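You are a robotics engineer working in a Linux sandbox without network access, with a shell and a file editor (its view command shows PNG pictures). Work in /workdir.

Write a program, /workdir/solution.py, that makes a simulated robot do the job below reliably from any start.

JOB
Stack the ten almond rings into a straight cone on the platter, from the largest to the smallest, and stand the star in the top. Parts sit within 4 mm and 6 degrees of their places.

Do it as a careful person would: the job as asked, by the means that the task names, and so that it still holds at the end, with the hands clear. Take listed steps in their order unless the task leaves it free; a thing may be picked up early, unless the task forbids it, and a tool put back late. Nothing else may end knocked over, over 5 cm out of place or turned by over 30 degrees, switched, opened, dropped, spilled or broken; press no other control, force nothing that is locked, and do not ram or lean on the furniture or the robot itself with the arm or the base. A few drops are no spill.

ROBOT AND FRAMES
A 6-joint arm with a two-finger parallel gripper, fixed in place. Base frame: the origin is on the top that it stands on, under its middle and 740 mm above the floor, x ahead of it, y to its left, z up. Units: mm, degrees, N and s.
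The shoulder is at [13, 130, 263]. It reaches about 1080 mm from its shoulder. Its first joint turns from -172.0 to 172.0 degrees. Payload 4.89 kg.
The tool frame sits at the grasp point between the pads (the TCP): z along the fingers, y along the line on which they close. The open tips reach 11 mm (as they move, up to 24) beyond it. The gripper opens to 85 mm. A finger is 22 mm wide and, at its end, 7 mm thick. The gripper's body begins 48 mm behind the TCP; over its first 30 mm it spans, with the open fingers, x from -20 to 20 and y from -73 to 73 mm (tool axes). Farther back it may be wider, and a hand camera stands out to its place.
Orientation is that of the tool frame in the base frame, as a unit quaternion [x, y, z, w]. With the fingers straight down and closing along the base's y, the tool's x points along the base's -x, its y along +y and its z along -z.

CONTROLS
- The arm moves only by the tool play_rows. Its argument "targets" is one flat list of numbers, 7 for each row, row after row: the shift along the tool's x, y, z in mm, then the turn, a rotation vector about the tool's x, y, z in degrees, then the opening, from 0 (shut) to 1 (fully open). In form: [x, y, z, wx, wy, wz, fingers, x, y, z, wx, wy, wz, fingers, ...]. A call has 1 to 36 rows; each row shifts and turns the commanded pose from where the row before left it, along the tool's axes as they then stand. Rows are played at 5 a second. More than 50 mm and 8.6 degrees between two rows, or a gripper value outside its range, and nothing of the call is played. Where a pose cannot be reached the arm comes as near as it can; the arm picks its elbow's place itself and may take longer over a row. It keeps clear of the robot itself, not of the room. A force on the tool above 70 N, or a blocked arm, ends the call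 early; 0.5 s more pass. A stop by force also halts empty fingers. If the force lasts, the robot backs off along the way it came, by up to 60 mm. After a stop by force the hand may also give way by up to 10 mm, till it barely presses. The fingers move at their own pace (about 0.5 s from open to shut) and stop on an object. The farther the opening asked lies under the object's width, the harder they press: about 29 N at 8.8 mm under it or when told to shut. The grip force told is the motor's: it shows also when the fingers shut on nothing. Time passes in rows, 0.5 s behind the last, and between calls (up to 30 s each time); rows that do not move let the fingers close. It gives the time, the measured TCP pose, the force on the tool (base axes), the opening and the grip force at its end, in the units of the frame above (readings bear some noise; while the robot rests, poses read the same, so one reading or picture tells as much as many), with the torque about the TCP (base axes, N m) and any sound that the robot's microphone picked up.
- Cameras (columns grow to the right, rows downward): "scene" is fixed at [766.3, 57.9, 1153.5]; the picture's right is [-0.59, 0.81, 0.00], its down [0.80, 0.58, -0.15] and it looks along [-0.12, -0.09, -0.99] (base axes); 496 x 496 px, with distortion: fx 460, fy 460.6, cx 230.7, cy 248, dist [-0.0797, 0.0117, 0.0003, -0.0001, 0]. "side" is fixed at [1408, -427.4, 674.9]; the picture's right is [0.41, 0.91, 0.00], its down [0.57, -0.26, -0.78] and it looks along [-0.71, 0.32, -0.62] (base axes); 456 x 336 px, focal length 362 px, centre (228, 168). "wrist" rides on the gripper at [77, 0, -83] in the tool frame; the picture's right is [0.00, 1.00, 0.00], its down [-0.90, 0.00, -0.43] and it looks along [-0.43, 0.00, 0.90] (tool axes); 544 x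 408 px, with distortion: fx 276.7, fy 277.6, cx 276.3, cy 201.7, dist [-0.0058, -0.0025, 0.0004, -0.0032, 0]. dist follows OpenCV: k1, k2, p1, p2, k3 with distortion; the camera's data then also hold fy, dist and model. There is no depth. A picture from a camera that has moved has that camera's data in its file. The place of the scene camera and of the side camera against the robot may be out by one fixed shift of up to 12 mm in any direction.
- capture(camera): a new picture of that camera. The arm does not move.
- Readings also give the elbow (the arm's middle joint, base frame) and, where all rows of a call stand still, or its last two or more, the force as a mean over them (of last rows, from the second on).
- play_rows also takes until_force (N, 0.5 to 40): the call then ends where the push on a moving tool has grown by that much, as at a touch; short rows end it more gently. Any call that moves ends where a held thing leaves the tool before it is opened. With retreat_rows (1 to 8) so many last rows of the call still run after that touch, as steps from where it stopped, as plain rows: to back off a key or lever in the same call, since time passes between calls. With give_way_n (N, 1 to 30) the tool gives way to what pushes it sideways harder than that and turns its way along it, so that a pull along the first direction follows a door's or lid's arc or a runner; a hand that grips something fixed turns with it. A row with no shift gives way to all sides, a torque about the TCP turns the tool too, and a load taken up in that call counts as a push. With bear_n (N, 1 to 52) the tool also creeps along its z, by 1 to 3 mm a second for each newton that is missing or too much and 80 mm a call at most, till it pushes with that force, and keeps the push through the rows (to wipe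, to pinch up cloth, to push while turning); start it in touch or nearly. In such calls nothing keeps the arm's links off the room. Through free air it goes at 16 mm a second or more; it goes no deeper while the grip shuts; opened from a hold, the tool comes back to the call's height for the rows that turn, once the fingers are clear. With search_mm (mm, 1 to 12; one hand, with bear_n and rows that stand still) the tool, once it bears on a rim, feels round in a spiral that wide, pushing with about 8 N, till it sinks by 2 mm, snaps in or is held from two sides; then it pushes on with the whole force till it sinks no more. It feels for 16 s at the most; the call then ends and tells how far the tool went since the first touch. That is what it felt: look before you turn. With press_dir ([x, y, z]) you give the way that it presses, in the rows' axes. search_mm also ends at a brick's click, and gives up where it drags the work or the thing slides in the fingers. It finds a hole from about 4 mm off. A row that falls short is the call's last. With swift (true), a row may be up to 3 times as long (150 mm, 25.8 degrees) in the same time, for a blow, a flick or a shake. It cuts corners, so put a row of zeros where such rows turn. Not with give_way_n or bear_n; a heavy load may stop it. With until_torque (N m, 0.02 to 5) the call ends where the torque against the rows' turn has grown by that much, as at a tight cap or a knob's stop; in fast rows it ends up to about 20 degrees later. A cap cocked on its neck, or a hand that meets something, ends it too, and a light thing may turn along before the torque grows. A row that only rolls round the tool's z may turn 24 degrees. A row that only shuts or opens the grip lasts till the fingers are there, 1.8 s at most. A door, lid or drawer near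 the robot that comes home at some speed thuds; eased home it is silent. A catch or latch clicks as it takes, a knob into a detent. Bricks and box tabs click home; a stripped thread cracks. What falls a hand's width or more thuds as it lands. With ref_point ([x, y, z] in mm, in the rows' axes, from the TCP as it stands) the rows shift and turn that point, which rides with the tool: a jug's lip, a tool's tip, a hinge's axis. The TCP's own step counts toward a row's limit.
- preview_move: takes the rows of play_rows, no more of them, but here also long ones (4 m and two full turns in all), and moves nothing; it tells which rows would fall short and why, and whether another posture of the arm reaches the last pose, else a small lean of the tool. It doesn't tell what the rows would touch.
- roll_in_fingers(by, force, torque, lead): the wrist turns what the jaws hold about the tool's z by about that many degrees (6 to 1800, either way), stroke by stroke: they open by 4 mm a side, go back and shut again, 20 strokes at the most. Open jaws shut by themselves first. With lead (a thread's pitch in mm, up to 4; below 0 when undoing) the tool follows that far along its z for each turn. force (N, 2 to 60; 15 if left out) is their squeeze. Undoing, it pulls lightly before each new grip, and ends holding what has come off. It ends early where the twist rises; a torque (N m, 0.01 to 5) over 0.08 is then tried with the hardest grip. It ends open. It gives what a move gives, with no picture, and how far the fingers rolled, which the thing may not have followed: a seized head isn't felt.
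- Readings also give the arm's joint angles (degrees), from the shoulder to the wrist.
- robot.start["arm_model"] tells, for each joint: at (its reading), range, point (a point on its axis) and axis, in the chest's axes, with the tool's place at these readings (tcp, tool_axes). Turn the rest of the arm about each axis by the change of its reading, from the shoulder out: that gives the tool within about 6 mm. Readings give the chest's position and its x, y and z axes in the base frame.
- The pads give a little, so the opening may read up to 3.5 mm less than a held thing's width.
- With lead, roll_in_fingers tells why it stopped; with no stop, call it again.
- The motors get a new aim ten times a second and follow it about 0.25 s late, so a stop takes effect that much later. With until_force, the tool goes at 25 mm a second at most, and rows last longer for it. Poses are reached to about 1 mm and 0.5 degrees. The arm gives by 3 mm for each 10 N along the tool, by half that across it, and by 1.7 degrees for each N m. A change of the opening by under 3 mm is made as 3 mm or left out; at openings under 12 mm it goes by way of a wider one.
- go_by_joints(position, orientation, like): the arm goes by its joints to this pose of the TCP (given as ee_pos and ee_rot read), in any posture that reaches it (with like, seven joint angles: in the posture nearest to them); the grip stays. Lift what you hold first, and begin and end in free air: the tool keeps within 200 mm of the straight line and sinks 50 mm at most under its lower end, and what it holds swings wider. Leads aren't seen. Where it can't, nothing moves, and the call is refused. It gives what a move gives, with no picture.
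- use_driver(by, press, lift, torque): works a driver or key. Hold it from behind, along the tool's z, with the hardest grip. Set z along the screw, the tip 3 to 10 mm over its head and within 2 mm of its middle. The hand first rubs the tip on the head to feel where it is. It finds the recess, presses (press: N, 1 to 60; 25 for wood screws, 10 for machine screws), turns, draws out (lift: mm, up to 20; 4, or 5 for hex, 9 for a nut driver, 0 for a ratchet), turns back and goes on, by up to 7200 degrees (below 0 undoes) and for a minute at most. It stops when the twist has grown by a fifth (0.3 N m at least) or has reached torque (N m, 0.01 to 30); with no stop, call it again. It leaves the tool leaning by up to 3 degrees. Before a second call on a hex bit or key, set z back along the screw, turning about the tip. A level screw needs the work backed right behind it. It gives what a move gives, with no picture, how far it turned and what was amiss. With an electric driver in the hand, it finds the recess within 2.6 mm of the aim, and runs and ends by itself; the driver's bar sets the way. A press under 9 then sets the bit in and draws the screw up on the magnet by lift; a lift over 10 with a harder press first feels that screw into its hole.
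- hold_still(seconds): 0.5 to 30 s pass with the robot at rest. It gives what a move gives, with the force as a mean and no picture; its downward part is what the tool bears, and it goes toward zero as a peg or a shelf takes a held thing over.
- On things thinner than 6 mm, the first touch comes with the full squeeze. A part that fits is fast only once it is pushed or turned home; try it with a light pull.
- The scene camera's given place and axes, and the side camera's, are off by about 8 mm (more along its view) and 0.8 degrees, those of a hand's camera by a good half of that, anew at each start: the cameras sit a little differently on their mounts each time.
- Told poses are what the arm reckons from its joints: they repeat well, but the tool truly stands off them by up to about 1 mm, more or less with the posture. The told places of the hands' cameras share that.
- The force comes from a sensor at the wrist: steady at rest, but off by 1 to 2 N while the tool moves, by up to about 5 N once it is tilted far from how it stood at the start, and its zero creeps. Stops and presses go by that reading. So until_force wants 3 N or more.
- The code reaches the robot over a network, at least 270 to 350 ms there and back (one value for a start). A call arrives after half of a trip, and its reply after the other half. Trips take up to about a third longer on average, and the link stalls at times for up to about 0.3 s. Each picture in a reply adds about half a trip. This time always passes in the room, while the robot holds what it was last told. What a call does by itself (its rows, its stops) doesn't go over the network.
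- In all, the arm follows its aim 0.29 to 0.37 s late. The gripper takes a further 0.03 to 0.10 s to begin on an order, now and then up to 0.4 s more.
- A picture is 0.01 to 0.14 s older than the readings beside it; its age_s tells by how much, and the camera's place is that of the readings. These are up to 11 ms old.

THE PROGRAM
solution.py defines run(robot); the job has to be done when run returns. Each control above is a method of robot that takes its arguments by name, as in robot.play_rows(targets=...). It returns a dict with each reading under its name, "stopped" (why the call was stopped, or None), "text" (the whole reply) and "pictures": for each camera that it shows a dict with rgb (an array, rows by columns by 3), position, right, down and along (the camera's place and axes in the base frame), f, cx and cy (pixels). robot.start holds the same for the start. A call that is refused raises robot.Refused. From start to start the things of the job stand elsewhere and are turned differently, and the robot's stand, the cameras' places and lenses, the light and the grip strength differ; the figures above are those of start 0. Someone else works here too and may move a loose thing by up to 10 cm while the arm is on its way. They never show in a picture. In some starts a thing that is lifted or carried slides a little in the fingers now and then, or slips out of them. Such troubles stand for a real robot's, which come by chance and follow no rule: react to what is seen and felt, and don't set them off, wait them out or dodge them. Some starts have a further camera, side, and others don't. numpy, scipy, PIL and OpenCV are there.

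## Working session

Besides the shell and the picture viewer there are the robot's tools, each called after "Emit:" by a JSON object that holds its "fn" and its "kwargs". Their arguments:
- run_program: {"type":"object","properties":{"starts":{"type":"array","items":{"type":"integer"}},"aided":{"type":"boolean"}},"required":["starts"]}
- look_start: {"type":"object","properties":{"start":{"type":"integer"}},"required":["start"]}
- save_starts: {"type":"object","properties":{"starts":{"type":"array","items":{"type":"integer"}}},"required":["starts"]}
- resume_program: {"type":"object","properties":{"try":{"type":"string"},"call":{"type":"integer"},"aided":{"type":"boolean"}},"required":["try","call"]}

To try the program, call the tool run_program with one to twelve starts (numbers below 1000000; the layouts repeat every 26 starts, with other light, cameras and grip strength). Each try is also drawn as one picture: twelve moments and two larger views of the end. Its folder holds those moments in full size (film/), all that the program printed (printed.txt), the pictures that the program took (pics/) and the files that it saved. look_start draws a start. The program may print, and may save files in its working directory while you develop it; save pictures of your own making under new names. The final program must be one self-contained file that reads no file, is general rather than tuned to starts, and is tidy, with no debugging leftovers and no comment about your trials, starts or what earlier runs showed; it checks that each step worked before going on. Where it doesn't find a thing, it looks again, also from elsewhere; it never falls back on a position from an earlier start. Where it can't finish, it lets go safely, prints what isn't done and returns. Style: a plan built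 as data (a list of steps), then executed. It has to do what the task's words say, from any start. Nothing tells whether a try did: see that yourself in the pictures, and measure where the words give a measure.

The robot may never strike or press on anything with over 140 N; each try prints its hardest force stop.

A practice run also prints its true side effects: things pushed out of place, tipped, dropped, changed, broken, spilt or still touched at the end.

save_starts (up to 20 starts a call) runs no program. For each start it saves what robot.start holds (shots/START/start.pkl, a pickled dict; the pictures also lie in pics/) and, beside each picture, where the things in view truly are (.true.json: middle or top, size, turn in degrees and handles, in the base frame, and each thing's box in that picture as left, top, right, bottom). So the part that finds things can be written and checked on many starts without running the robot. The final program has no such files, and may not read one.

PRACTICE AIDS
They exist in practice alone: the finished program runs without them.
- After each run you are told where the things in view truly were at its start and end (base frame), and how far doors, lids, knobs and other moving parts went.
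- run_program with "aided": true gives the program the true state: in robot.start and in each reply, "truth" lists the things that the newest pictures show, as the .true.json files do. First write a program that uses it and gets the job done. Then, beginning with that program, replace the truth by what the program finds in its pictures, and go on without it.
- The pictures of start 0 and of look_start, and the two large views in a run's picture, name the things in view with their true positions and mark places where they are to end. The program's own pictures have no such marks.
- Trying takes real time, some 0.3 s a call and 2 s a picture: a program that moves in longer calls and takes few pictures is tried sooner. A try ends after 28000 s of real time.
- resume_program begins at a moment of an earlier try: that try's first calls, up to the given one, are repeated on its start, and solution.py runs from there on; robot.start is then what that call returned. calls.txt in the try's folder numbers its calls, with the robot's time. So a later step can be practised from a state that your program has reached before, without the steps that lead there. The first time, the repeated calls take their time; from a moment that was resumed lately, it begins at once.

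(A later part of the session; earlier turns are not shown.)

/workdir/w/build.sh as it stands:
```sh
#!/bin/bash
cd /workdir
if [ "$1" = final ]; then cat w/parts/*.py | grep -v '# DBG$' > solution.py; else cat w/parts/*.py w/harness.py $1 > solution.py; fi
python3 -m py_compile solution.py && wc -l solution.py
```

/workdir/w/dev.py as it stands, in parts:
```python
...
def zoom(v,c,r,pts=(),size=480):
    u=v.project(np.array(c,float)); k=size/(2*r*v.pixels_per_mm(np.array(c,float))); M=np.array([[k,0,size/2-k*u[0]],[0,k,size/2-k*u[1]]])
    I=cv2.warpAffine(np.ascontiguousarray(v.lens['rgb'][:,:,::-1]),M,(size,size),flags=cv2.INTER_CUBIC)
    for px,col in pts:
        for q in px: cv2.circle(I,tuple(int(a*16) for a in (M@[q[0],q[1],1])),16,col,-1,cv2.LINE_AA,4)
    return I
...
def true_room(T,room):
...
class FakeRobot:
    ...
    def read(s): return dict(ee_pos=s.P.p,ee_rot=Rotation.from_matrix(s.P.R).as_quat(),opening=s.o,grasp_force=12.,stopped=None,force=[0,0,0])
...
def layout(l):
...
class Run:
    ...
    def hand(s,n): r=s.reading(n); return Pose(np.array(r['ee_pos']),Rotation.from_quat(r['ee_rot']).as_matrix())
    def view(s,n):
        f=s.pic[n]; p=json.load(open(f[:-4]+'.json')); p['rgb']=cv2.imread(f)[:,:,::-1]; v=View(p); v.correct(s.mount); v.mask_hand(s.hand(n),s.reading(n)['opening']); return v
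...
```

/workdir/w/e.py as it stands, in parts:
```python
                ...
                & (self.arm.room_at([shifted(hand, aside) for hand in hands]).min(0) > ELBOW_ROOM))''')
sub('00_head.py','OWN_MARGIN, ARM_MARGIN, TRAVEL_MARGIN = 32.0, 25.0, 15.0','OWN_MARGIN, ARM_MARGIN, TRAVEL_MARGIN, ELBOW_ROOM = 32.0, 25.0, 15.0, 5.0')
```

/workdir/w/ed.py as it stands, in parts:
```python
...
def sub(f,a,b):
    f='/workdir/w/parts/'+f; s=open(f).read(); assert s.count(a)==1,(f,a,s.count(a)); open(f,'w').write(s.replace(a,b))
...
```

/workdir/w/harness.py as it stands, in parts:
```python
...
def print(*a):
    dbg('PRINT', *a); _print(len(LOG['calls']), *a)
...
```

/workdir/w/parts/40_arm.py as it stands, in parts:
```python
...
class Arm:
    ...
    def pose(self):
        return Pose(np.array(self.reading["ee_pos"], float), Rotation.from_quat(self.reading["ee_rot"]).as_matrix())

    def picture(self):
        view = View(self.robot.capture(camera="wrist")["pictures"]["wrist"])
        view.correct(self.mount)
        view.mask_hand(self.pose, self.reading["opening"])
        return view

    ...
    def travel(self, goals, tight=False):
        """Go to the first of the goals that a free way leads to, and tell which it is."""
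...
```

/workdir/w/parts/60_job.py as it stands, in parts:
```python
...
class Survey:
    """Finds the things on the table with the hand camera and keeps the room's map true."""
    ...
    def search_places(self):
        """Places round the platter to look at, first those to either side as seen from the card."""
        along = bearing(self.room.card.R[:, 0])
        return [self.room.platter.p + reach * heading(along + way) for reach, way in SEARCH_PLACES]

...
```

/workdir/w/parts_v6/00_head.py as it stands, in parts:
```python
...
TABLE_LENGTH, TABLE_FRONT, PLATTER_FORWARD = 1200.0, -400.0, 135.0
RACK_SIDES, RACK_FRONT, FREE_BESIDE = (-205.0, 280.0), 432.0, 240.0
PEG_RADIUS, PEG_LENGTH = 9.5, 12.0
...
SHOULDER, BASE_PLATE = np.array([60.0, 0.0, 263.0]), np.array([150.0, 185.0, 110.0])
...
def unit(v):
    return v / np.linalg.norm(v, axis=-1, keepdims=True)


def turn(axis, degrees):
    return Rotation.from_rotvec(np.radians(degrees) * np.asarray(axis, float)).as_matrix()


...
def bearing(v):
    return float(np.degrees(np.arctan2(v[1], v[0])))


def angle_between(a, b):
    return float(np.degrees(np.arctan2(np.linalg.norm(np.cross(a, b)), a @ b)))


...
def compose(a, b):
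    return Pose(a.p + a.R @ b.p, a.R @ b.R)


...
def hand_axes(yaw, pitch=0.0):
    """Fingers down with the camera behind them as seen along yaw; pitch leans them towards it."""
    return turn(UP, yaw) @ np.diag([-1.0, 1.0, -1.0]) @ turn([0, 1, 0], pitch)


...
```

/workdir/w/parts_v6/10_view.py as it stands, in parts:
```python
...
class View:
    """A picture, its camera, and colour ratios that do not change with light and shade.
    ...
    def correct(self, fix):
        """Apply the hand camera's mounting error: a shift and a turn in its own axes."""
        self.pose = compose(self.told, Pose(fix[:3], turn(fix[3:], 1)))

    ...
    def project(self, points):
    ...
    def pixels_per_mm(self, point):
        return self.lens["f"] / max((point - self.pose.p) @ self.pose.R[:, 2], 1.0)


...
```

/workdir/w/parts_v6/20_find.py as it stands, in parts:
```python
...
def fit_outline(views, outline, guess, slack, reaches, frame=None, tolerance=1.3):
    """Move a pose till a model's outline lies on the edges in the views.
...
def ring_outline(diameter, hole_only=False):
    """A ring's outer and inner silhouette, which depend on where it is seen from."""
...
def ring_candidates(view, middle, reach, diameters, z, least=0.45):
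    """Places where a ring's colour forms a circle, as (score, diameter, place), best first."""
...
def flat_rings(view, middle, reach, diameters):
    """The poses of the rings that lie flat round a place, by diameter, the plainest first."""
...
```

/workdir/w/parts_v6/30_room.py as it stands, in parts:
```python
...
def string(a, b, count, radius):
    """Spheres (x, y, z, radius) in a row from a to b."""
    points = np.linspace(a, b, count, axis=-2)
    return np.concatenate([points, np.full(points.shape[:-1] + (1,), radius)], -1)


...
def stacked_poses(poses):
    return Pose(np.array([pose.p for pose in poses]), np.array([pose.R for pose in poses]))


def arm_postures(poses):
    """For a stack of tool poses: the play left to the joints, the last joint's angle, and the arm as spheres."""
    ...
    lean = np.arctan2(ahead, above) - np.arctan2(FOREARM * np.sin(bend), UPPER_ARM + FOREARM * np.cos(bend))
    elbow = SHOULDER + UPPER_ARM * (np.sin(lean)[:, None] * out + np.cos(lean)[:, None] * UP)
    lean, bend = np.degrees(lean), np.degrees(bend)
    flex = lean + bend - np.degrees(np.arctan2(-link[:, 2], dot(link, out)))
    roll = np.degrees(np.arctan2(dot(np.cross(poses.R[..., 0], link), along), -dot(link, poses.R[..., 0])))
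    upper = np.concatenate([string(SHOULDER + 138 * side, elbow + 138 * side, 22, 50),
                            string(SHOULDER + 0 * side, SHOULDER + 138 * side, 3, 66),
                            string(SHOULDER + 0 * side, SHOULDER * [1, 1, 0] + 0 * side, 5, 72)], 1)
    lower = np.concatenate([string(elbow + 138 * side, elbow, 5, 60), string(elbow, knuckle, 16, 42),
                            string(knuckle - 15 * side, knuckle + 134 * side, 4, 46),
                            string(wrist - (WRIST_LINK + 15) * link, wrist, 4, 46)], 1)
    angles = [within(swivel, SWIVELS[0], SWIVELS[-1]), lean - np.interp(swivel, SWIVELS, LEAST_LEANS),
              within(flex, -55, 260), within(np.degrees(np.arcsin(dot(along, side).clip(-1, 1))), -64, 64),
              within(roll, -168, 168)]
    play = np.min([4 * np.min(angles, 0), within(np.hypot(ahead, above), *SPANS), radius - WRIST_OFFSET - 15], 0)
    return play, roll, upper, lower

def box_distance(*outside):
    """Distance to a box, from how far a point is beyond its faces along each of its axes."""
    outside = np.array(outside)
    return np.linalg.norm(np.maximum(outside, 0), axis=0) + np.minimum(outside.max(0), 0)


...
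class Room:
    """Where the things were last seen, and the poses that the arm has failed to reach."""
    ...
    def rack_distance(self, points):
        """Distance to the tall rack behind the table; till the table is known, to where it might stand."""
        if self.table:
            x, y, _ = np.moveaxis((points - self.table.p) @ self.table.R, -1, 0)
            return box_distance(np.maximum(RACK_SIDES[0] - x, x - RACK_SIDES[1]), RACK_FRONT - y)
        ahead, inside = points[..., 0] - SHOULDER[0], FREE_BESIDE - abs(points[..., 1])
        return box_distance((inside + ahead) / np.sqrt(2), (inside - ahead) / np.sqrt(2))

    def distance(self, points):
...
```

```bash
cd /workdir/w && cat > probe.py <<'E'
def dev_run(robot):
    job=Job(robot); room=job.room; arm=job.arm
    room.platter=Pose(np.array([599.,-3,0]),np.eye(3)); room.card=Pose(np.array([500.,267,0]),turn(UP,41)); room.table=Pose(np.array([499.,96,0]),turn(UP,45)); room.floor=32.
    arm.mount=np.array([-4.1,-1.5,-6.5,-0.26,0.11,0.30])
    for P,T in (((620,-60,620),(100,300,620)),((560,-300,620),(100,300,620)),((760,150,620),(100,300,620)),((620,-60,800),(100,300,700))):
        P=np.array(P,float); d=unit(np.array(T,float)-P); slant=angle_between(d,-UP)
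        goals=[]
        for s in (slant,slant-10,slant-20):
          for yaw in (0,):
            ax=hand_axes(bearing(d)+yaw,SIGHT_SLANT-s)
            for sg in (1,-1):
                ax=hand_axes(bearing(d)+yaw+(0 if sg>0 else 180),sg*(SIGHT_SLANT-s)) if sg>0 else hand_axes(bearing(d)+180,s+SIGHT_SLANT)
                goals.append(Pose(P-ax@CAMERA,ax))
        try:
            k=arm.travel(goals); v=arm.picture(); print(k,v.pose.p,v.pose.R[:,2])
        except Trouble as e: print(e)
E
./build.sh w/probe.py
```

```text
1661 solution.py
```

Emit:
{"fn": "resume_program", "kwargs": {"try": "026_start90", "call": 195}}

```text
start 90: the program ran to its end; ended at 395 s after 4 calls; force stops 0; side effects: none; picture: runs/028_start90/film.png
truly, at the start (base frame, mm): red rimmed platter middle [599.0, -3.0, 7.0], turned 45.0 degrees; almond ring middle [336.0, -230.0, 10.0], turned 45.0 degrees; almond ring middle [845.0, 266.0, 10.0], turned 78.0 degrees; almond ring middle [834.0, 45.0, 10.0], turned 115.0 degrees; almond ring middle [440.0, -112.0, 10.0], turned 156.0 degrees; almond ring middle [723.0, 167.0, 10.0], turned -171.0 degrees; almond ring middle [548.0, -193.0, 10.0], turned -47.0 degrees; almond ring middle [925.0, 146.0, 10.0], turned -97.0 degrees; almond ring middle [412.0, -431.0, 10.0], turned 53.0 degrees; almond ring middle [336.0, -230.0, 10.0], turned -19.0 degrees; almond ring middle [845.0, 266.0, 10.0], turned 14.0 degrees; star topper middle [1105.0, 190.0, 19.0], turned 155.0 degrees; leaflet middle [500.0, 267.0, 133.0], turned 41.0 degrees; sweet bun middle [95.0, 459.0, 286.0]; chocolate cookie middle [90.0, 435.0, 119.0], turned 39.0 degrees; cherry cookie middle [149.0, 503.0, 119.0], turned 57.0 degrees
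truly, at the end (base frame, mm): red rimmed platter middle [599.0, -3.0, 7.0], turned 45.0 degrees; almond ring middle [598.0, -2.0, 14.0], turned 59.0 degrees; almond ring middle [600.0, -3.0, 27.0], turned 63.0 degrees; almond ring middle [599.0, -4.0, 40.0], turned 115.0 degrees; almond ring middle [600.0, -4.0, 53.0], turned 140.0 degrees; almond ring middle [598.0, -2.0, 66.0], turned 175.0 degrees; almond ring middle [599.0, -3.0, 79.0], turned -153.0 degrees; almond ring middle [598.0, -3.0, 92.0], turned -111.0 degrees; almond ring middle [412.0, -431.0, 10.0], turned 53.0 degrees; almond ring middle [336.0, -230.0, 10.0], turned -19.0 degrees; almond ring middle [845.0, 266.0, 10.0], turned 14.0 degrees; star topper middle [1105.0, 190.0, 19.0], turned 155.0 degrees
2 1 [624.61304136 -67.19103079 621.54226301] [-0.80730884  0.56636507 -0.1657801 ]
4 1 [ 560.72328767 -306.77519499  622.37733757] [-0.60094524  0.78057045 -0.17197262]
4 no free way for the arm
4 no free way for the arm
```

```bash
cd /workdir/w && ls ../runs/028_start90/pics | tail; python3 - <<'E'
exec(open('/workdir/w/dev.py').read())
fs=sorted(glob.glob('/workdir/runs/028_start90/pics/*wrist.png'))[-2:]
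T=Pose(np.array([499.,96,0]),turn(UP,45))
out=[]
for f in fs:
    p=json.load(open(f[:-4]+'.json')); p['rgb']=cv2.imread(f)[:,:,::-1]; v=View(p); v.correct(np.array([-4.1,-1.5,-6.5,-0.26,0.11,0.30]))
    I=cv2.resize(cv2.imread(f),None,fx=2,fy=2,interpolation=cv2.INTER_CUBIC)
    for x,y,c in ((-205,432,(0,0,255)),(280,432,(0,0,255)),(-157,380,(255,0,0))):
        for z in range(0,1100,50):
            q=v.project(T.p+T.R@[x,y,z])*2+.5
            cv2.circle(I,(int(q[0]),int(q[1])),2 if z!=650 else 5,c,-1)
    out.append(I)
cv2.imwrite('v.png',np.hstack(out))
E
```

```text
235_wrist.json
235_wrist.png
237_wrist.json
237_wrist.png
239_wrist.json
239_wrist.png
```

View /workdir/w/v.png

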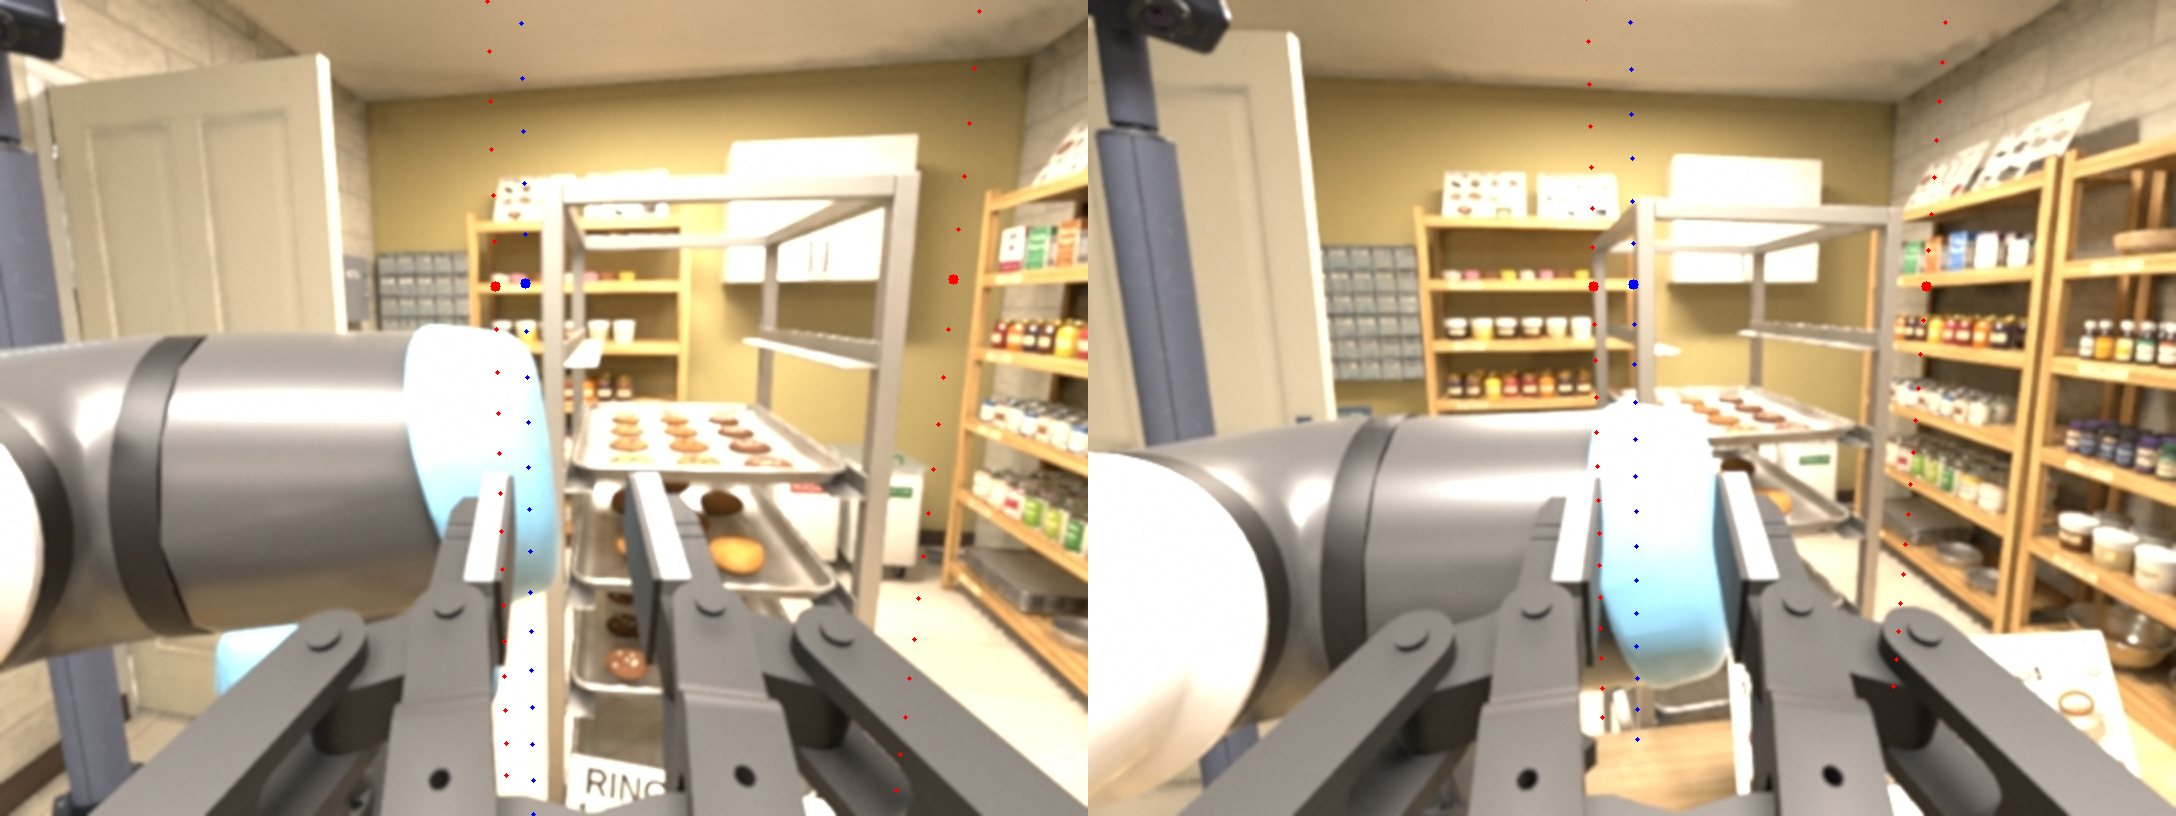

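```bash
cd /workdir/w && python3 - <<'E'
exec(open('/workdir/w/dev.py').read())
fs=sorted(glob.glob('/workdir/runs/028_start90/pics/*wrist.png'))[-2:]
T=Pose(np.array([499.,96,0]),turn(UP,45))
V=[]
for f in fs:
    p=json.load(open(f[:-4]+'.json')); p['rgb']=cv2.imread(f)[:,:,::-1]; v=View(p); v.correct(np.array([-4.1,-1.5,-6.5,-0.26,0.11,0.30])); V.append(v)
def ray(v,px):
    f=v.lens['f']; M=np.array([[f,0,v.lens['cx']],[0,v.lens.get('fy',f),v.lens['cy']],[0,0,1]])
    q=cv2.undistortPoints(np.array(px,float).reshape(1,1,2),M,np.array(v.lens['dist'],float))[0,0]
    return unit(v.pose.R@[q[0],q[1],1])
def tri(a,b):
    rays=[ray(V[0],(np.array(a)-.5)/2),ray(V[1],(np.array(b)-[1088,0]-.5)/2)]
    A=[np.eye(3)-np.outer(r,r) for r in rays]
    P=np.linalg.solve(sum(A),sum(x@v.pose.p for x,v in zip(A,V))); return P,(P-T.p)@T.R
print('left front top',tri((553,176),(1646,200)))
print('right front top',tri((907,175),(1895,208)))
print('left back',tri((578,240),(1600,250)))
print('right back',tri((770,240),(1757,250)))
L=pickle.load(open('/workdir/runs/028_start90/log.pkl','rb'))
out=[]
for v,k,f in zip(V,(0,2),fs):
    r=L['calls'][k][2]; print(r['joint angles'],r['elbow'])
    H=Pose(np.array(r['ee_pos']),Rotation.from_quat(r['ee_rot']).as_matrix())
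    _,_,up,lo=arm_postures(stacked_poses([H]))
    I=cv2.resize(cv2.imread(f),None,fx=2,fy=2,interpolation=cv2.INTER_CUBIC)
    for s in list(lo[0,:5])+[up[0,0]]:
        d=unit(s[:3]-v.pose.p); a=unit(np.cross(d,UP)); b=np.cross(d,a)
        C=s[:3]+s[3]*(ROUND[:,:1]*a+ROUND[:,1:2]*b)
        cv2.polylines(I,[np.round(v.project(C)*2).astype(np.int32)],True,(0,0,255),1)
    print(lo[0,:5])
    out.append(I)
cv2.imwrite('v.png',np.hstack(out))
E
```

```text
left front top (array([105.88, 299.09, 762.83]), array([-134.38,  421.58,  762.83]))
right front top (array([344.05, 586.05, 760.63]), array([236.95, 456.08, 760.63]))
left back (array([-248.52,  606.62,  748.58]), array([-167.51,  889.64,  748.58]))
right back (array([-27.06, 900.05, 750.75]), array([196.57, 940.53, 750.75]))
[-22.8, 46.5, 0.0, 37.4, -22.6, 78.3, -3.2] [346.9, -113.2, 556.1]
[[ 397.78    7.91  555.43   60.  ]
 [ 384.43  -23.9   555.43   60.  ]
 [ 371.08  -55.72  555.43   60.  ]
 [ 357.73  -87.53  555.43   60.  ]
 [ 344.38 -119.34  555.43   60.  ]]
[-45.8, 52.6, 0.0, 26.0, -27.4, 83.6, -1.6] [300.0, -237.1, 521.0]
[[ 394.48 -145.87  520.9    60.  ]
 [ 369.76 -169.93  520.9    60.  ]
 [ 345.03 -193.99  520.9    60.  ]
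 [ 320.3  -218.05  520.9    60.  ]
 [ 295.58 -242.11  520.9    60.  ]]
```

View /workdir/w/v.png

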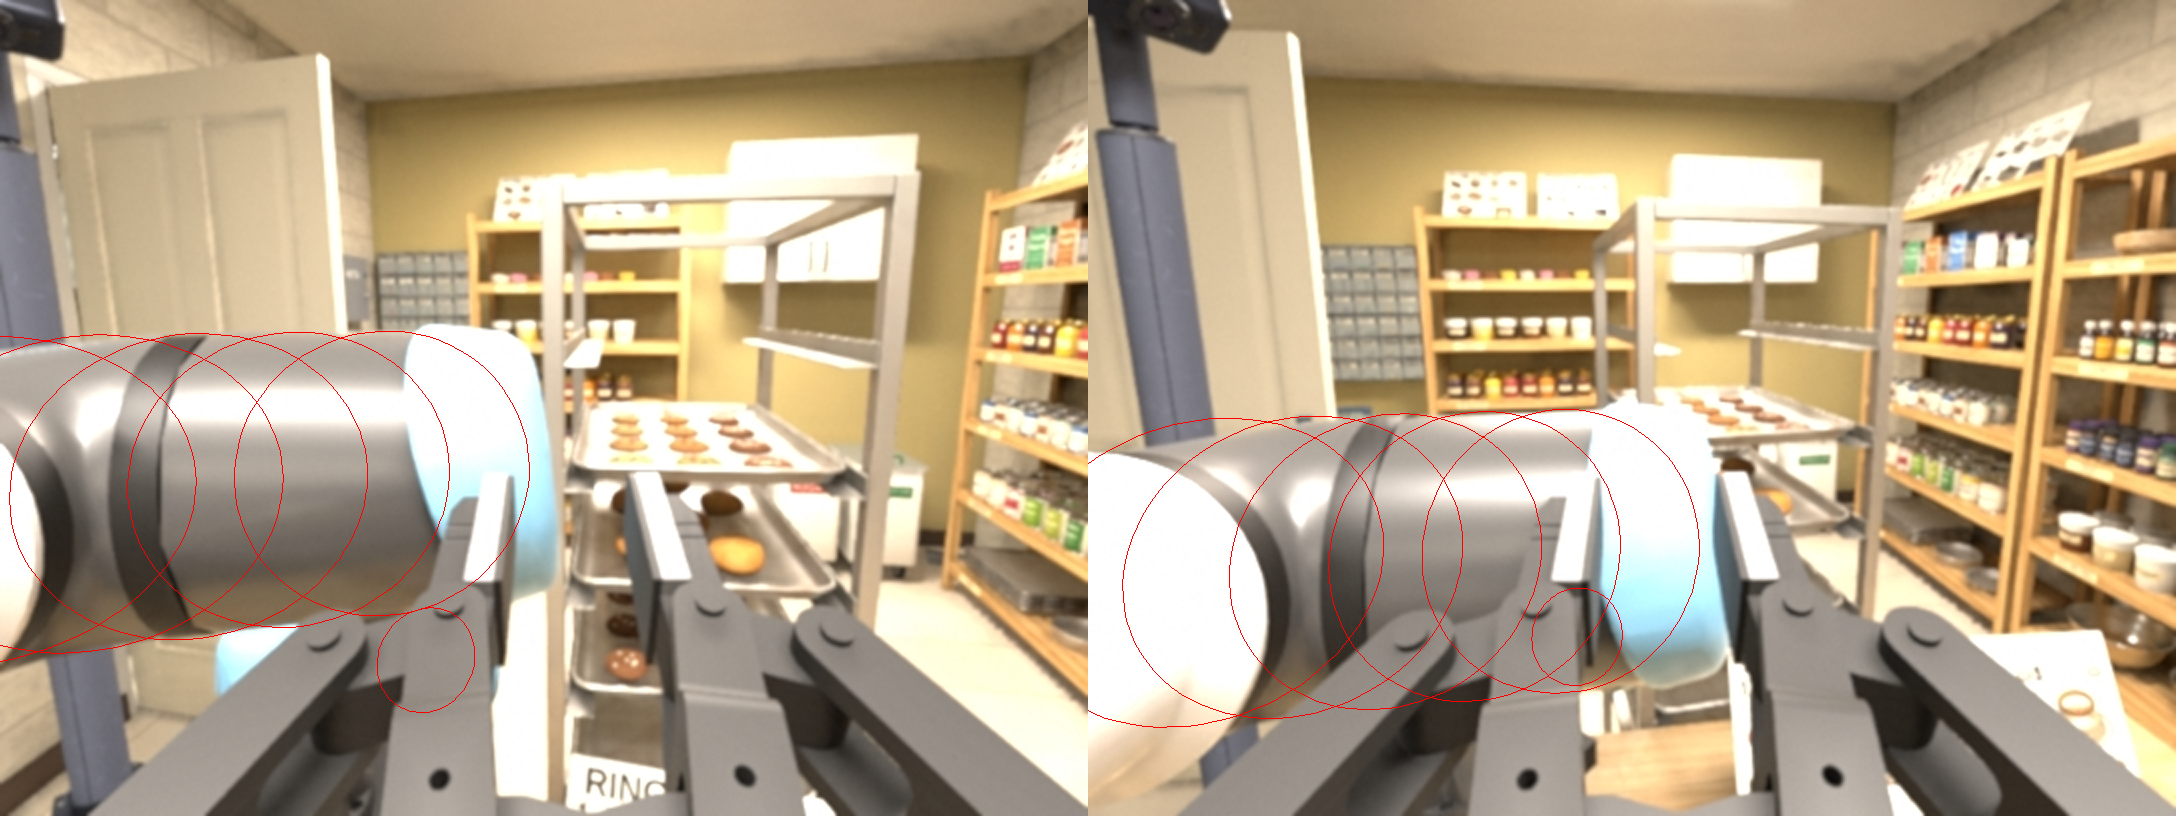

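```bash
cd /workdir/w && cat > t71.py <<'E'
exec(open('/workdir/w/dev.py').read())
data=[]
for d in sorted(glob.glob('/workdir/runs/02[0-6]_start90')+glob.glob('/workdir/runs/02*_start220')):
    r=Run(d)
    for k,(n,a,x) in enumerate(r.calls):
        if n!='play_rows': continue
        h=r.hand(k); P=[h]
        for row in np.reshape(a['targets'],(-1,7)): h=compose(h,Pose(row[:3],turn(row[3:6],1))); P.append(h)
        if x['stopped'] or np.linalg.norm(r.hand(k+1).p-h.p)>5: P=[P[0],r.hand(k+1)]
        _,_,up,lo=arm_postures(stacked_poses(P))
        el=lo[:,4,:3]; side=unit(lo[:,0,:3]-el)
        data.append((d[-12:],k,'leant' in x['text'],el,side))
def cyl(el,side,post,end=210,rad=60):
    v=post-el[:,:2]; s=(v*side[:,:2]).sum(1); t=abs(v[:,0]*side[:,1]-v[:,1]*side[:,0])
    return box_distance(s-end,t-rad).min()
T=Pose(np.array([499.,96,0]),turn(UP,45))
for tx,ty in ((-146,409),(-160,400),(-140,390),(-150,385),(-130,385)):
    post=(T.p+T.R@[tx,ty,0])[:2]
    D=sorted((round(cyl(e,s,post)),c,d,k) for d,k,c,e,s in data)
    print(tx,ty,'contact',[x[0] for x in D if x[1]],'free',[(x[0],x[2][-3:],x[3]) for x in D if not x[1]][:8])
E
python3 t71.py
```

```text
-146 409 contact [2, 9, 18, 18, 18, 21, 21, 21, 23, 23, 23, 25, 25, 25, 25] free [(1, 't90', 299), (1, 't90', 300), (3, 't90', 297), (3, '220', 35), (4, 't90', 31), (16, 't90', 214), (16, 't90', 246), (17, 't90', 182)]
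-160 400 contact [-11, -5, 4, 4, 4, 7, 7, 7, 9, 9, 9, 12, 12, 12, 12] free [(-12, 't90', 299), (-11, 't90', 300), (-9, 't90', 31), (-9, 't90', 297), (-9, '220', 35), (5, 't90', 182), (5, 't90', 214), (5, 't90', 246)]
-140 390 contact [-14, -5, 9, 9, 9, 9, 24, 24, 25, 27, 27, 27, 29, 29, 29] free [(-11, 't90', 31), (-11, '220', 35), (5, '220', 29), (6, '220', 27), (7, 't90', 27), (7, 't90', 29), (8, 't90', 29), (9, 't90', 27)]
-150 385 contact [-22, -14, 1, 1, 1, 1, 15, 15, 15, 17, 17, 17, 19, 19, 19] free [(-20, '220', 35), (-19, 't90', 31), (-3, '220', 27), (-3, '220', 29), (-1, 't90', 29), (-1, 't90', 27), (-1, 't90', 29), (1, 't90', 27)]
-130 385 contact [-16, -5, 8, 8, 8, 8, 35, 35, 35, 37, 37, 37, 39, 39, 39] free [(0, 't90', 31), (0, '220', 35), (4, '220', 27), (4, '220', 29), (6, 't90', 29), (6, 't90', 27), (6, 't90', 29), (7, 't90', 27)]
```

```bash
cd /workdir/w && cat >> t71.py <<'E'
E=np.vstack([e for d,k,c,e,s in data]); S=np.vstack([s for d,k,c,e,s in data]); idx=np.cumsum([0]+[len(e) for d,k,c,e,s in data])[:-1]; C=np.array([c for d,k,c,e,s in data])
res=[]
for tx in range(-200,-100,5):
  for ty in range(380,460,5):
    post=(T.p+T.R@[tx,ty,0])[:2]; v=post-E[:,:2]; s=(v*S[:,:2]).sum(1); t=abs(v[:,0]*S[:,1]-v[:,1]*S[:,0])
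    for end in (140,160,180,200):
      for rad in (0,20,40,60):
        D=np.minimum.reduceat(box_distance(s-end,t-rad),idx)
        res.append((round(np.sort(D[~C])[0]-D[C].max()),tx,ty,end,rad,round(D[C].max())))
res.sort(reverse=True); print(res[:15])
for d,k,c,e,s in data:
    post=(T.p+T.R@[-146,409,0])[:2]
    if c or cyl(e,s,post)<22:
        v=post-e[:,:2]; ss=(v*s[:,:2]).sum(1); t=(v[:,0]*s[:,1]-v[:,1]*s[:,0]); i=np.argmin(box_distance(ss-210,abs(t)-60))
        print(d,k,c,i,len(e),e[i].round(),round(bearing(s[i])-90),round(ss[i]),round(t[i]))
E
python3 t71.py | tail -n +6
```

```text
[(-5, -105, 455, 160, 0, 136), (-5, -110, 455, 160, 0, 132), (-5, -110, 450, 160, 0, 129), (-5, -115, 450, 160, 0, 125), (-5, -115, 445, 160, 0, 122), (-5, -120, 445, 160, 0, 118), (-5, -120, 440, 160, 0, 115), (-6, -105, 450, 160, 0, 133), (-6, -105, 430, 180, 0, 107), (-6, -105, 425, 180, 0, 103), (-6, -110, 445, 160, 0, 126), (-6, -110, 425, 180, 0, 100), (-6, -110, 420, 180, 0, 97), (-6, -115, 455, 160, 0, 129), (-6, -115, 440, 160, 0, 119)]
020_start220 27 True 1 2 [-38.  98. 665.] -45 233 -27
020_start220 28 True 0 3 [-38.  98. 665.] -45 233 -27
020_start220 29 True 0 15 [-38.  98. 665.] -45 233 -27
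020_start220 31 True 1 2 [-38. 100. 664.] -46 231 -29
020_start220 32 True 0 3 [-38. 100. 664.] -46 231 -29
020_start220 33 True 0 15 [-39. 100. 664.] -46 231 -28
020_start220 35 False 15 18 [-20. 129. 660.] -58 189 -63
020_start220 85 True 1 2 [-16. 151. 653.] -63 168 -62
/020_start90 27 True 1 2 [-34.  99. 665.] -46 228 -35
/020_start90 28 True 0 3 [-34.  99. 665.] -46 228 -35
/020_start90 29 True 0 15 [-35. 100. 665.] -46 228 -34
/020_start90 31 False 15 18 [-20. 127. 661.] -58 189 -64
/020_start90 81 True 1 2 [  2. 174. 646.] -72 133 -69
022_start220 27 False 21 23 [ -5. 140. 659.] -65 161 -81
022_start220 29 False 0 8 [ -5. 141. 659.] -65 160 -81
/022_start90 297 False 5 7 [171.  76. 666.] 34 207 63
/022_start90 299 False 0 2 [173.  77. 665.] 34 206 61
/022_start90 300 False 0 3 [173.  77. 665.] 34 206 61
/026_start90 182 False 14 18 [-11.  84. 673.] -50 217 -75
/026_start90 195 True 19 21 [223.  77. 648.] 25 235 -17
/026_start90 197 True 0 13 [225.  78. 647.] 25 235 -20
/026_start90 214 False 14 18 [-11.  85. 673.] -50 217 -75
/026_start90 227 True 19 21 [222.  77. 648.] 25 235 -17
/026_start90 229 True 0 13 [225.  78. 647.] 25 235 -19
/026_start90 246 False 14 18 [-11.  85. 673.] -50 217 -75
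```

```bash
cd /workdir/w && python3 - <<'E'
exec(open('ed.py').read())
sub('30_room.py','string(elbow + 138 * side, elbow, 5, 60)','string(elbow + 180 * side, elbow, 6, 60)')
sub('00_head.py','(-205.0, 280.0), 432.0, 240.0','(-205.0, 280.0), 410.0, 240.0')
E
cat ksim.py; time python3 ksim.py 12 0 4 2>&1 | tail -30
```

```text
exec(open('/workdir/w/dev.py').read())
class FV: 
    def __init__(s,P): s.pose=compose(P,Pose(CAMERA,np.eye(3)))
Arm.picture=lambda s:FV(s.pose)
def ksim(l):
    T=layout(l); rb=FakeRobot(); job=Job(rb); true_room(T,job.room); out=[]; t0=time.time(); sv=job.survey
    sv.homes={D:job.room.parts[D].p for D in DIAMETERS if D in job.room.parts}
    sv.track_platter=lambda v:True
    def hold():
        b=np.cross(job.arm.pose.R[:,1],unit((job.held.origin.p-job.room.platter.p)*[1,1,0]))[2]
        if b>0.35: out.append('B%.1f'%b)
    job.check_hold=hold
    def tr(f,*a):
        try: return f(*a) or True
        except Trouble as e: out.append('!%s:%s'%(f.__name__,e)); job.held=None; job.arm.load=np.zeros((0,4)); rb.P=Pose(np.array([450,100,400.]),hand_axes(0)); job.arm.reading=rb.read()
    pl=job.room.platter.p
    def creep(goal):
        if job.held: goal=raised(goal,2.5 if apart(compose(goal,job.held.pose).p,pl)<20 else 8)
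        job.arm.slide(goal); return 2.5 if job.held else 0
    job.arm.creep=creep
    def around(c,*a):
        vs=tr(job.arm.look_round,c,*a)
        if vs and (len(vs)<3 or 0): out.append('('+' '.join('%d/%d'%((bearing(c-v.pose.p)-bearing(c-SHOULDER)+180)%360-180,angle_between(v.pose.p-c,UP)) for v in vs)+')')
    keep=job.room.table,job.room.card,job.room.parts,job.room.floor; job.room.table=job.room.card=None; job.room.parts={}; job.room.floor=CARD_HEIGHT
    for yaw,d,sl in CARD_SIGHTS[0]+CARD_SIGHTS[1]:
        v=tr(job.arm.look,pl,d,sl,bearing(pl-SHOULDER)+yaw)
        if v:
            e=(bearing(job.arm.pose.R[:,1])-90-bearing(pl-SHOULDER)-yaw+180)%360-180
            if abs(e)>10: out.append('c%d>%+d'%(yaw,e))
    job.room.table,job.room.card,job.room.parts,job.room.floor=keep
    for yaw,d,sl in CLOSE_SIGHTS: tr(job.arm.look,pl,d,sl,bearing(pl-SHOULDER)+yaw)
    for p in sv.search_places()[:2]: tr(job.arm.look,p,480,10,bearing(p-SHOULDER))
    for part in DIAMETERS+[TOPPER]:
        if part not in job.room.parts: job.room.parts[part]=Pose(sv.seat(part),np.eye(3)); out.append('?'); continue
        P=job.room.parts[part]
        if part==TOPPER: around(P.p+22*UP,175,30,(-70,0,70))
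        else: tr(job.arm.look,P.p,250,15)
        if not job.seating_grasps(part,P): out.append('fetch'); tr(job.move_aside,part,[]); P=job.room.parts.get(part,P); out.append(str(P.p.round()))
        if tr(job.pick,part,job.seating_grasps(part,P),[]):
            lean=angle_between(job.held.grasp.hand.R[:,2],-UP)
            if lean>1: out.append('%s%s/%.0f'%(part,'' if job.held.grasp.width==WALL else 'a',lean))
            tr(job.place,np.zeros(3))
        job.room.parts[part]=Pose(sv.seat(part),np.eye(3))
        tr(job.arm.look,pl,300,0)
        if part in (112,TOPPER): around(pl+seat_height(part)/2*UP,260,65,(-115,0,115))
    tr(job.retire)
    return '%d %s rows %d %.0fs'%(l,' '.join(out),rb.rows,time.time()-t0)
from multiprocessing import Pool
with Pool(2) as p: print('\n'.join(p.map(ksim,list(map(int,sys.argv[1:]) if sys.argv[1:] else range(26)))))
12 !look:no free way for the arm !look:no free way for the arm !look:no free way for the arm !look:no free way for the arm !look:no free way for the arm !look:no free way for the arm !look:no free way for the arm !look:no free way for the arm !look:no free way for the arm !look:no free way for the arm !look:no free way for the arm !look:no free way for the arm !look:no free way for the arm !look:no free way for the arm !look:no free way for the arm !look:no free way for the arm !look:no free way for the arm !look:no free way for the arm !pick:no free way for the arm !look:no free way for the arm !look:no free way for the arm !pick:no free way for the arm !look:no free way for the arm !look:no free way for the arm !pick:no free way for the arm !look:no free way for the arm !look:no free way for the arm !pick:no free way for the arm !look:no free way for the arm !look_round:the arm cannot look at it from two sides !look:no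 free way for the arm !pick:no free way for the arm !look:no free way for the arm !look:no free way for the arm !pick:no free way for the arm !look:no free way for the arm !look:no free way for the arm !pick:no free way for the arm !look:no free way for the arm !look:no free way for the arm !pick:no free way for the arm !look:no free way for the arm !look:no free way for the arm !pick:no free way for the arm !look:no free way for the arm !look:no free way for the arm !pick:no free way for the arm !look:no free way for the arm !look_round:the arm cannot look at it from two sides fetch !move_aside:no free way for the arm [1082.  167.   15.] !pick:there is no way to grip it !look:no free way for the arm !look_round:the arm cannot look at it from two sides !retire:no free way for the arm rows 28 47s
0 !look:no free way for the arm !look:no free way for the arm !look:no free way for the arm !look:no free way for the arm !look:no free way for the arm !look:no free way for the arm !look:no free way for the arm !look:no free way for the arm !look:no free way for the arm !look:no free way for the arm 132/15 72a/15 52a/20 rows 912 10s
4 !look:no free way for the arm !look:no free way for the arm !look:no free way for the arm !look:no free way for the arm !look:no free way for the arm !look:no free way for the arm !look:no free way for the arm !look:no free way for the arm !look:no free way for the arm !look:no free way for the arm !look:no free way for the arm 72a/10 rows 922 9s
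real	0m46.892s
user	1m4.144s
sys	0m1.286s
```

```bash
cd /workdir/w && python3 - <<'E'
exec(open('/workdir/w/dev.py').read())
for l in range(26):
    T=layout(l); room=Room(); true_room(T,room); t=room.table
    s=(SHOULDER*[1,1,0]-t.p)@t.R
    c=[(t.p+t.R@[x,410,0])[:2].round() for x in (-205,280)]
    ck=[(np.array(x['centre'])-t.p)@t.R for x in T if 'cookie' in x['name'] and 'sheet' not in x['name'] or 'bun' in x['name']]
    print(l,round(bearing(t.R[:,0])),'shoulder in table',s[:2].round(),'dist',round(float(room.rack_distance(SHOULDER[None])[0])),c,[x.round() for x in ck][:3])
E
```

```text
0 135 shoulder in table [431.  93.] dist 351 [array([ 285., -674.]), array([ -58., -331.])] []
1 135 shoulder in table [438. 243.] dist 230 [array([ 396., -573.]), array([  53., -230.])] []
2 135 shoulder in table [341. 193.] dist 226 [array([ 292., -540.]), array([ -51., -197.])] [array([-47., 529., 119.]), array([ 44., 535., 119.]), array([134., 541., 119.])]
3 135 shoulder in table [335. 193.] dist 224 [array([ 288., -536.]), array([ -55., -193.])] []
4 90 shoulder in table [374. 225.] dist 208 [array([-125., -579.]), array([-125.,  -94.])] []
5 135 shoulder in table [388.  93.] dist 335 [array([ 255., -644.]), array([ -88., -301.])] []
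6 135 shoulder in table [338. 143.] dist 274 [array([ 255., -573.]), array([ -88., -230.])] [array([-49., 529., 119.])]
7 135 shoulder in table [338. 143.] dist 274 [array([ 255., -573.]), array([ -88., -230.])] []
8 135 shoulder in table [438. 143.] dist 310 [array([ 325., -644.]), array([ -18., -301.])] []
9 45 shoulder in table [-378.  243.] dist 240 [array([ 64., 240.]), array([407., 583.])] []
10 135 shoulder in table [384. 193.] dist 241 [array([ 323., -570.]), array([ -20., -227.])] []
11 135 shoulder in table [438.  93.] dist 354 [array([ 290., -679.]), array([ -53., -336.])] []
12 45 shoulder in table [-379.  243.] dist 241 [array([ 65., 241.]), array([408., 584.])] []
13 135 shoulder in table [390. 143.] dist 289 [array([ 291., -610.]), array([ -52., -267.])] []
14 135 shoulder in table [338. 143.] dist 274 [array([ 255., -573.]), array([ -88., -230.])] []
15 135 shoulder in table [425. 143.] dist 304 [array([ 316., -635.]), array([ -27., -292.])] []
16 135 shoulder in table [441. 143.] dist 312 [array([ 328., -646.]), array([ -15., -303.])] []
17 135 shoulder in table [438. 243.] dist 230 [array([ 396., -573.]), array([  53., -230.])] []
18 135 shoulder in table [329. 143.] dist 272 [array([ 248., -567.]), array([ -95., -224.])] []
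19 135 shoulder in table [440. 193.] dist 270 [array([ 362., -610.]), array([  19., -267.])] []
20 135 shoulder in table [334. 143.] dist 273 [array([ 252., -570.]), array([ -91., -227.])] []
21 135 shoulder in table [387. 193.] dist 243 [array([ 325., -573.]), array([ -18., -230.])] [array([-49., 529., 119.]), array([ 40., 536., 119.])]
22 135 shoulder in table [322. 143.] dist 271 [array([ 244., -562.]), array([ -99., -219.])] []
23 135 shoulder in table [375. 193.] dist 237 [array([ 317., -564.]), array([ -26., -221.])] [array([-62., 529., 119.]), array([ 28., 536., 119.])]
24 135 shoulder in table [438. 293.] dist 197 [array([ 432., -538.]), array([  89., -195.])] []
25 135 shoulder in table [377. 143.] dist 284 [array([ 282., -601.]), array([ -61., -258.])] []
```

```bash
cd /workdir/w && python3 - <<'E'
exec(open('ed.py').read())
sub('30_room.py','''        ahead, inside = points[..., 0] - SHOULDER[0], FREE_BESIDE - abs(points[..., 1])
        return box_distance((inside + ahead) / np.sqrt(2), (inside - ahead) / np.sqrt(2))
''','''        ahead, inside = points[..., 0] - BASE_PLATE[0], FREE_BESIDE - abs(points[..., 1])
        return np.maximum(inside, (inside + ahead) / np.sqrt(2))
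''')
sub('00_head.py','(-205.0, 280.0), 410.0, 240.0','(-160.0, 270.0), 410.0, 275.0')
E
time python3 ksim.py 12 9 0 4 2>&1 | cut -c1-600 | tail -30
```

```text
12 c150>-20 c30>+20 fetch [ 336. -230.   20.] toppera/40 rows 1136 8s
9 c150>-20 c30>+19 toppera/30 rows 1023 6s
0 c-50>-20 c150>-20 c30>+40 132/15 72a/15 52a/20 rows 1051 6s
4 c-50>-20 c20>+60 c140>-20 c150>+120 c30>-100 c-30>-40 c-150>+20 72a/10 rows 1123 6s
real	0m14.270s
user	0m24.911s
sys	0m1.166s
```

```bash
cd /workdir/w && time python3 ksim.py 2>&1 | cut -c1-300 | tail -30
cat > t72.py <<'E'
exec(open('/workdir/w/dev.py').read())
r=Run('/workdir/runs/026_start90')
P=np.array([412,-431,10.5])
out=[]
for n in (29,184,191,195,216,223,227,248,255,259):
    if n not in r.pic: continue
    v=r.view(n)
    c=ring_candidates(v,P,30,[62,72,82],RING_REST,0.1)[:3]
    f=fit_outline([v],ring_outline(72),Pose(P,np.eye(3)),SHIFT_SLACK,(6,4,3))
    print(n,round(v.contrast,2),round(v.pixels_per_mm(P),2),[(round(s,2),d,p[:2]) for s,d,p in c],f.pose.p,round(f.support,2),round(f.seen,2))
    out.append(zoom(v,P,70,size=300))
cv2.imwrite('v.png',np.hstack(out[:6]))
E
python3 t72.py
```

```text
0 c-50>-20 c150>-20 c30>+40 132/15 72a/15 52a/20 rows 1051 6s
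1 fetch [615. 184.  11.] 52a/5 toppera/60 rows 1097 7s
2 c-50>-19 c150>-20 c30>+39 52a/5 toppera/60 rows 1032 6s
3 c-50>-39 c80>+20 c150>-20 c-30>-19 52a/5 rows 1025 6s
4 c-50>-20 c20>+60 c140>-20 c150>+120 c30>-100 c-30>-40 c-150>+20 72a/10 rows 1123 6s
5 c-50>-40 c150>-20 c30>+40 132/20 fetch [ 725. -371.   11.] rows 1098 6s
6 c-50>-40 c80>+20 c150>-20 c90>-20 132/10 52a/20 toppera/60 rows 1056 7s
7 c-50>-40 c80>+20 c150>-20 c90>-20 52a/10 rows 1025 6s
8 c-50>-19 c150>-20 c30>+20 72a/5 52a/15 rows 1017 6s
9 c150>-20 c30>+19 toppera/30 rows 1023 6s
10 c-50>-20 c150>-20 c30>+40 72a/10 52a/5 toppera/60 rows 1099 6s
11 c-50>-19 c150>-20 c30>+20 132/10 72a/5 52a/20 toppera/60 rows 1063 6s
12 c150>-20 c30>+20 fetch [ 336. -230.   20.] toppera/40 rows 1136 8s
13 c-50>-20 c150>-20 c30>+40 52a/10 rows 1036 6s
14 c-50>-40 c80>+20 c150>-20 c90>-20 52a/10 rows 1064 6s
15 c-50>-19 c150>-20 c30>+40 72a/5 52a/10 rows 1027 6s
16 c-50>-19 c150>-20 c30>+20 132/10 72a/10 52a/20 rows 1062 6s
17 fetch [599. 191.  10.] rows 1080 6s
18 c-50>-60 c80>+40 c150>-20 c90>-19 52a/10 rows 1048 6s
19 c150>-20 c30>+20 72a/5 52a/10 rows 1042 6s
20 c-120>-20 c-50>-59 c80>+39 c150>-20 c90>-39 c-90>-19 52a/10 rows 1045 6s
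21 c-50>-19 c150>-20 c30>+40 72a/10 toppera/60 rows 1077 6s
22 c-120>-39 c80>-19 c150>-20 c90>-59 c30>-20 c-90>-19 132/10 52a/20 rows 1072 6s
23 c-50>-20 c150>-20 c30>+40 72a/5 52a/5 rows 1050 6s
24 102/5 72a/10 rows 1045 6s
25 c-50>-39 c150>-20 c30>+40 132/5 52a/15 rows 1018 6s
29 0.3 0.52 [(0.43, 62, array([ 411., -427.])), (0.42, 72, array([ 406., -422.]))] [ 409.56 -428.36   10.5 ] 0.66 1.0
184 0.3 0.61 [] [ 412.  -431.    10.5] 0.0 0.0
191 0.3 0.68 [(0.67, 72, array([ 406., -427.])), (0.52, 62, array([ 408.5, -429.5])), (0.27, 82, array([ 403.5, -429.5]))] [ 413.8  -430.48   10.5 ] 0.79 1.0
195 0.3 0.81 [(0.57, 62, array([ 413.5, -427. ])), (0.45, 72, array([ 416. , -429.5]))] [ 413.54 -428.4    10.5 ] 0.66 1.0
216 0.31 0.6 [] [ 412.  -431.    10.5] 0.0 0.0
223 0.3 0.68 [(0.65, 72, array([ 406., -427.])), (0.5, 62, array([ 408.5, -429.5])), (0.28, 82, array([ 403.5, -429.5]))] [ 414.11 -430.14   10.5 ] 0.77 1.0
227 0.3 0.8 [(0.58, 62, array([ 413.5, -429.5])), (0.46, 72, array([ 416. , -429.5]))] [ 413.47 -428.57   10.5 ] 0.69 1.0
248 0.3 0.61 [] [ 412.  -431.    10.5] 0.0 0.0
255 0.3 0.68 [(0.65, 72, array([ 406., -427.])), (0.52, 62, array([ 408.5, -429.5])), (0.27, 82, array([ 403.5, -429.5]))] [ 413.83 -430.6    10.5 ] 0.78 1.0
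259 0.3 0.81 [(0.64, 62, array([ 413.5, -429.5])), (0.54, 72, array([ 416. , -429.5]))] [ 413.56 -428.62   10.5 ] 0.73 1.0
real	1m25.233s
user	2m36.566s
sys	0m2.659s
```

View /workdir/w/v.png

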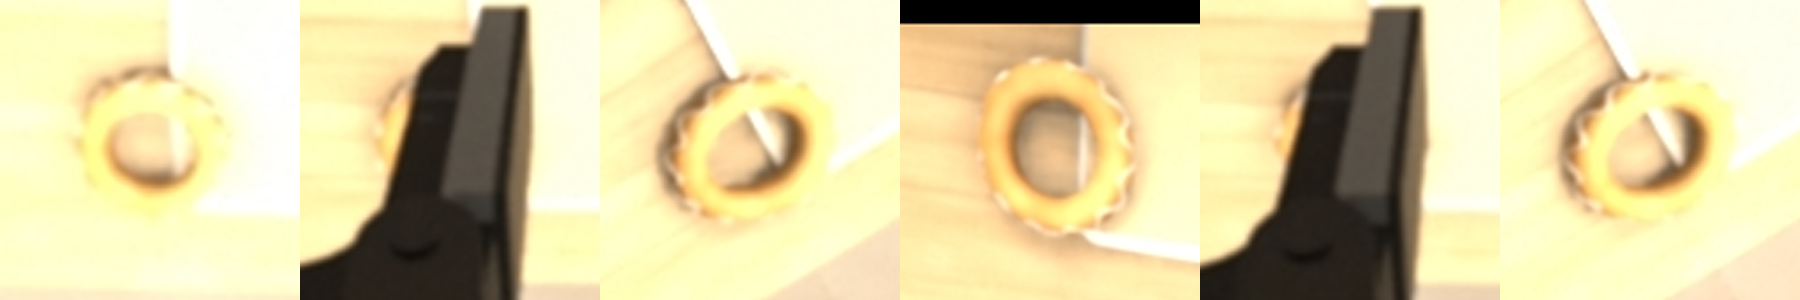

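```bash
cd /workdir/w && cat > t72.py <<'E'
exec(open('/workdir/w/dev.py').read())
r=Run('/workdir/runs/026_start90')
room=Room(); room.platter=r.platter; room.card=Pose(np.array([502.,268,0]),turn(UP,41))
class A: pass
a=A(); a.room=room; sv=Survey(a); pl=sv.search_places()
for n,k in ((29,1),(182,0),(184,1),(186,2),(188,3),(191,4),(193,5),(195,6),(197,7),(199,8)):
    v=r.view(n); ds=[72,62,52] if n>100 else DIAMETERS
    c=ring_candidates(v,pl[k],380,ds,RING_REST)
    print(n,len(c),{d:p.p.round() for d,p in flat_rings(v,pl[k],380,ds).items()})
    for s,d,p in c[:25]:
        f=fit_outline([v],ring_outline(d),Pose(p,np.eye(3)),SHIFT_SLACK,(6,4,3))
        if f.support>0.45 and (n>100 or d<85): print('   ',d,round(s,2),p[:2].round(),f.pose.p[:2].round(),round(f.support,2),round(f.seen,2))
E
python3 t72.py
```

```text
29 8 {142: array([ 336., -229.,   10.]), 62: array([ 337., -229.,   10.]), 112: array([ 440., -111.,   10.]), 92: array([ 548., -193.,   10.])}
    82 0.7 [ 541. -191.] [ 543. -192.] 0.72 0.94
    52 0.69 [ 334. -228.] [ 332. -227.] 0.67 1.0
    62 0.58 [ 334. -228.] [ 337. -229.] 0.98 1.0
182 0 {}
184 2 {62: array([ 337., -229.,   10.])}
    62 0.67 [ 334. -228.] [ 337. -229.] 0.95 1.0
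186 2 {}
188 0 {}
191 5 {62: array([ 338., -229.,   10.])}
    62 0.82 [ 335. -228.] [ 338. -229.] 0.88 0.93
    52 0.81 [ 335. -231.] [ 335. -234.] 0.48 1.0
    72 0.66 [ 405. -428.] [ 402. -431.] 0.54 1.0
    62 0.52 [ 410. -428.] [ 407. -428.] 0.54 1.0
193 0 {}
195 1 {}
    62 0.57 [ 412. -428.] [ 410. -425.] 0.49 1.0
197 1 {}
199 2 {62: array([ 335., -229.,   10.])}
    52 0.64 [ 333. -223.] [ 333. -224.] 0.59 1.0
    62 0.61 [ 335. -221.] [ 335. -229.] 0.81 1.0
```

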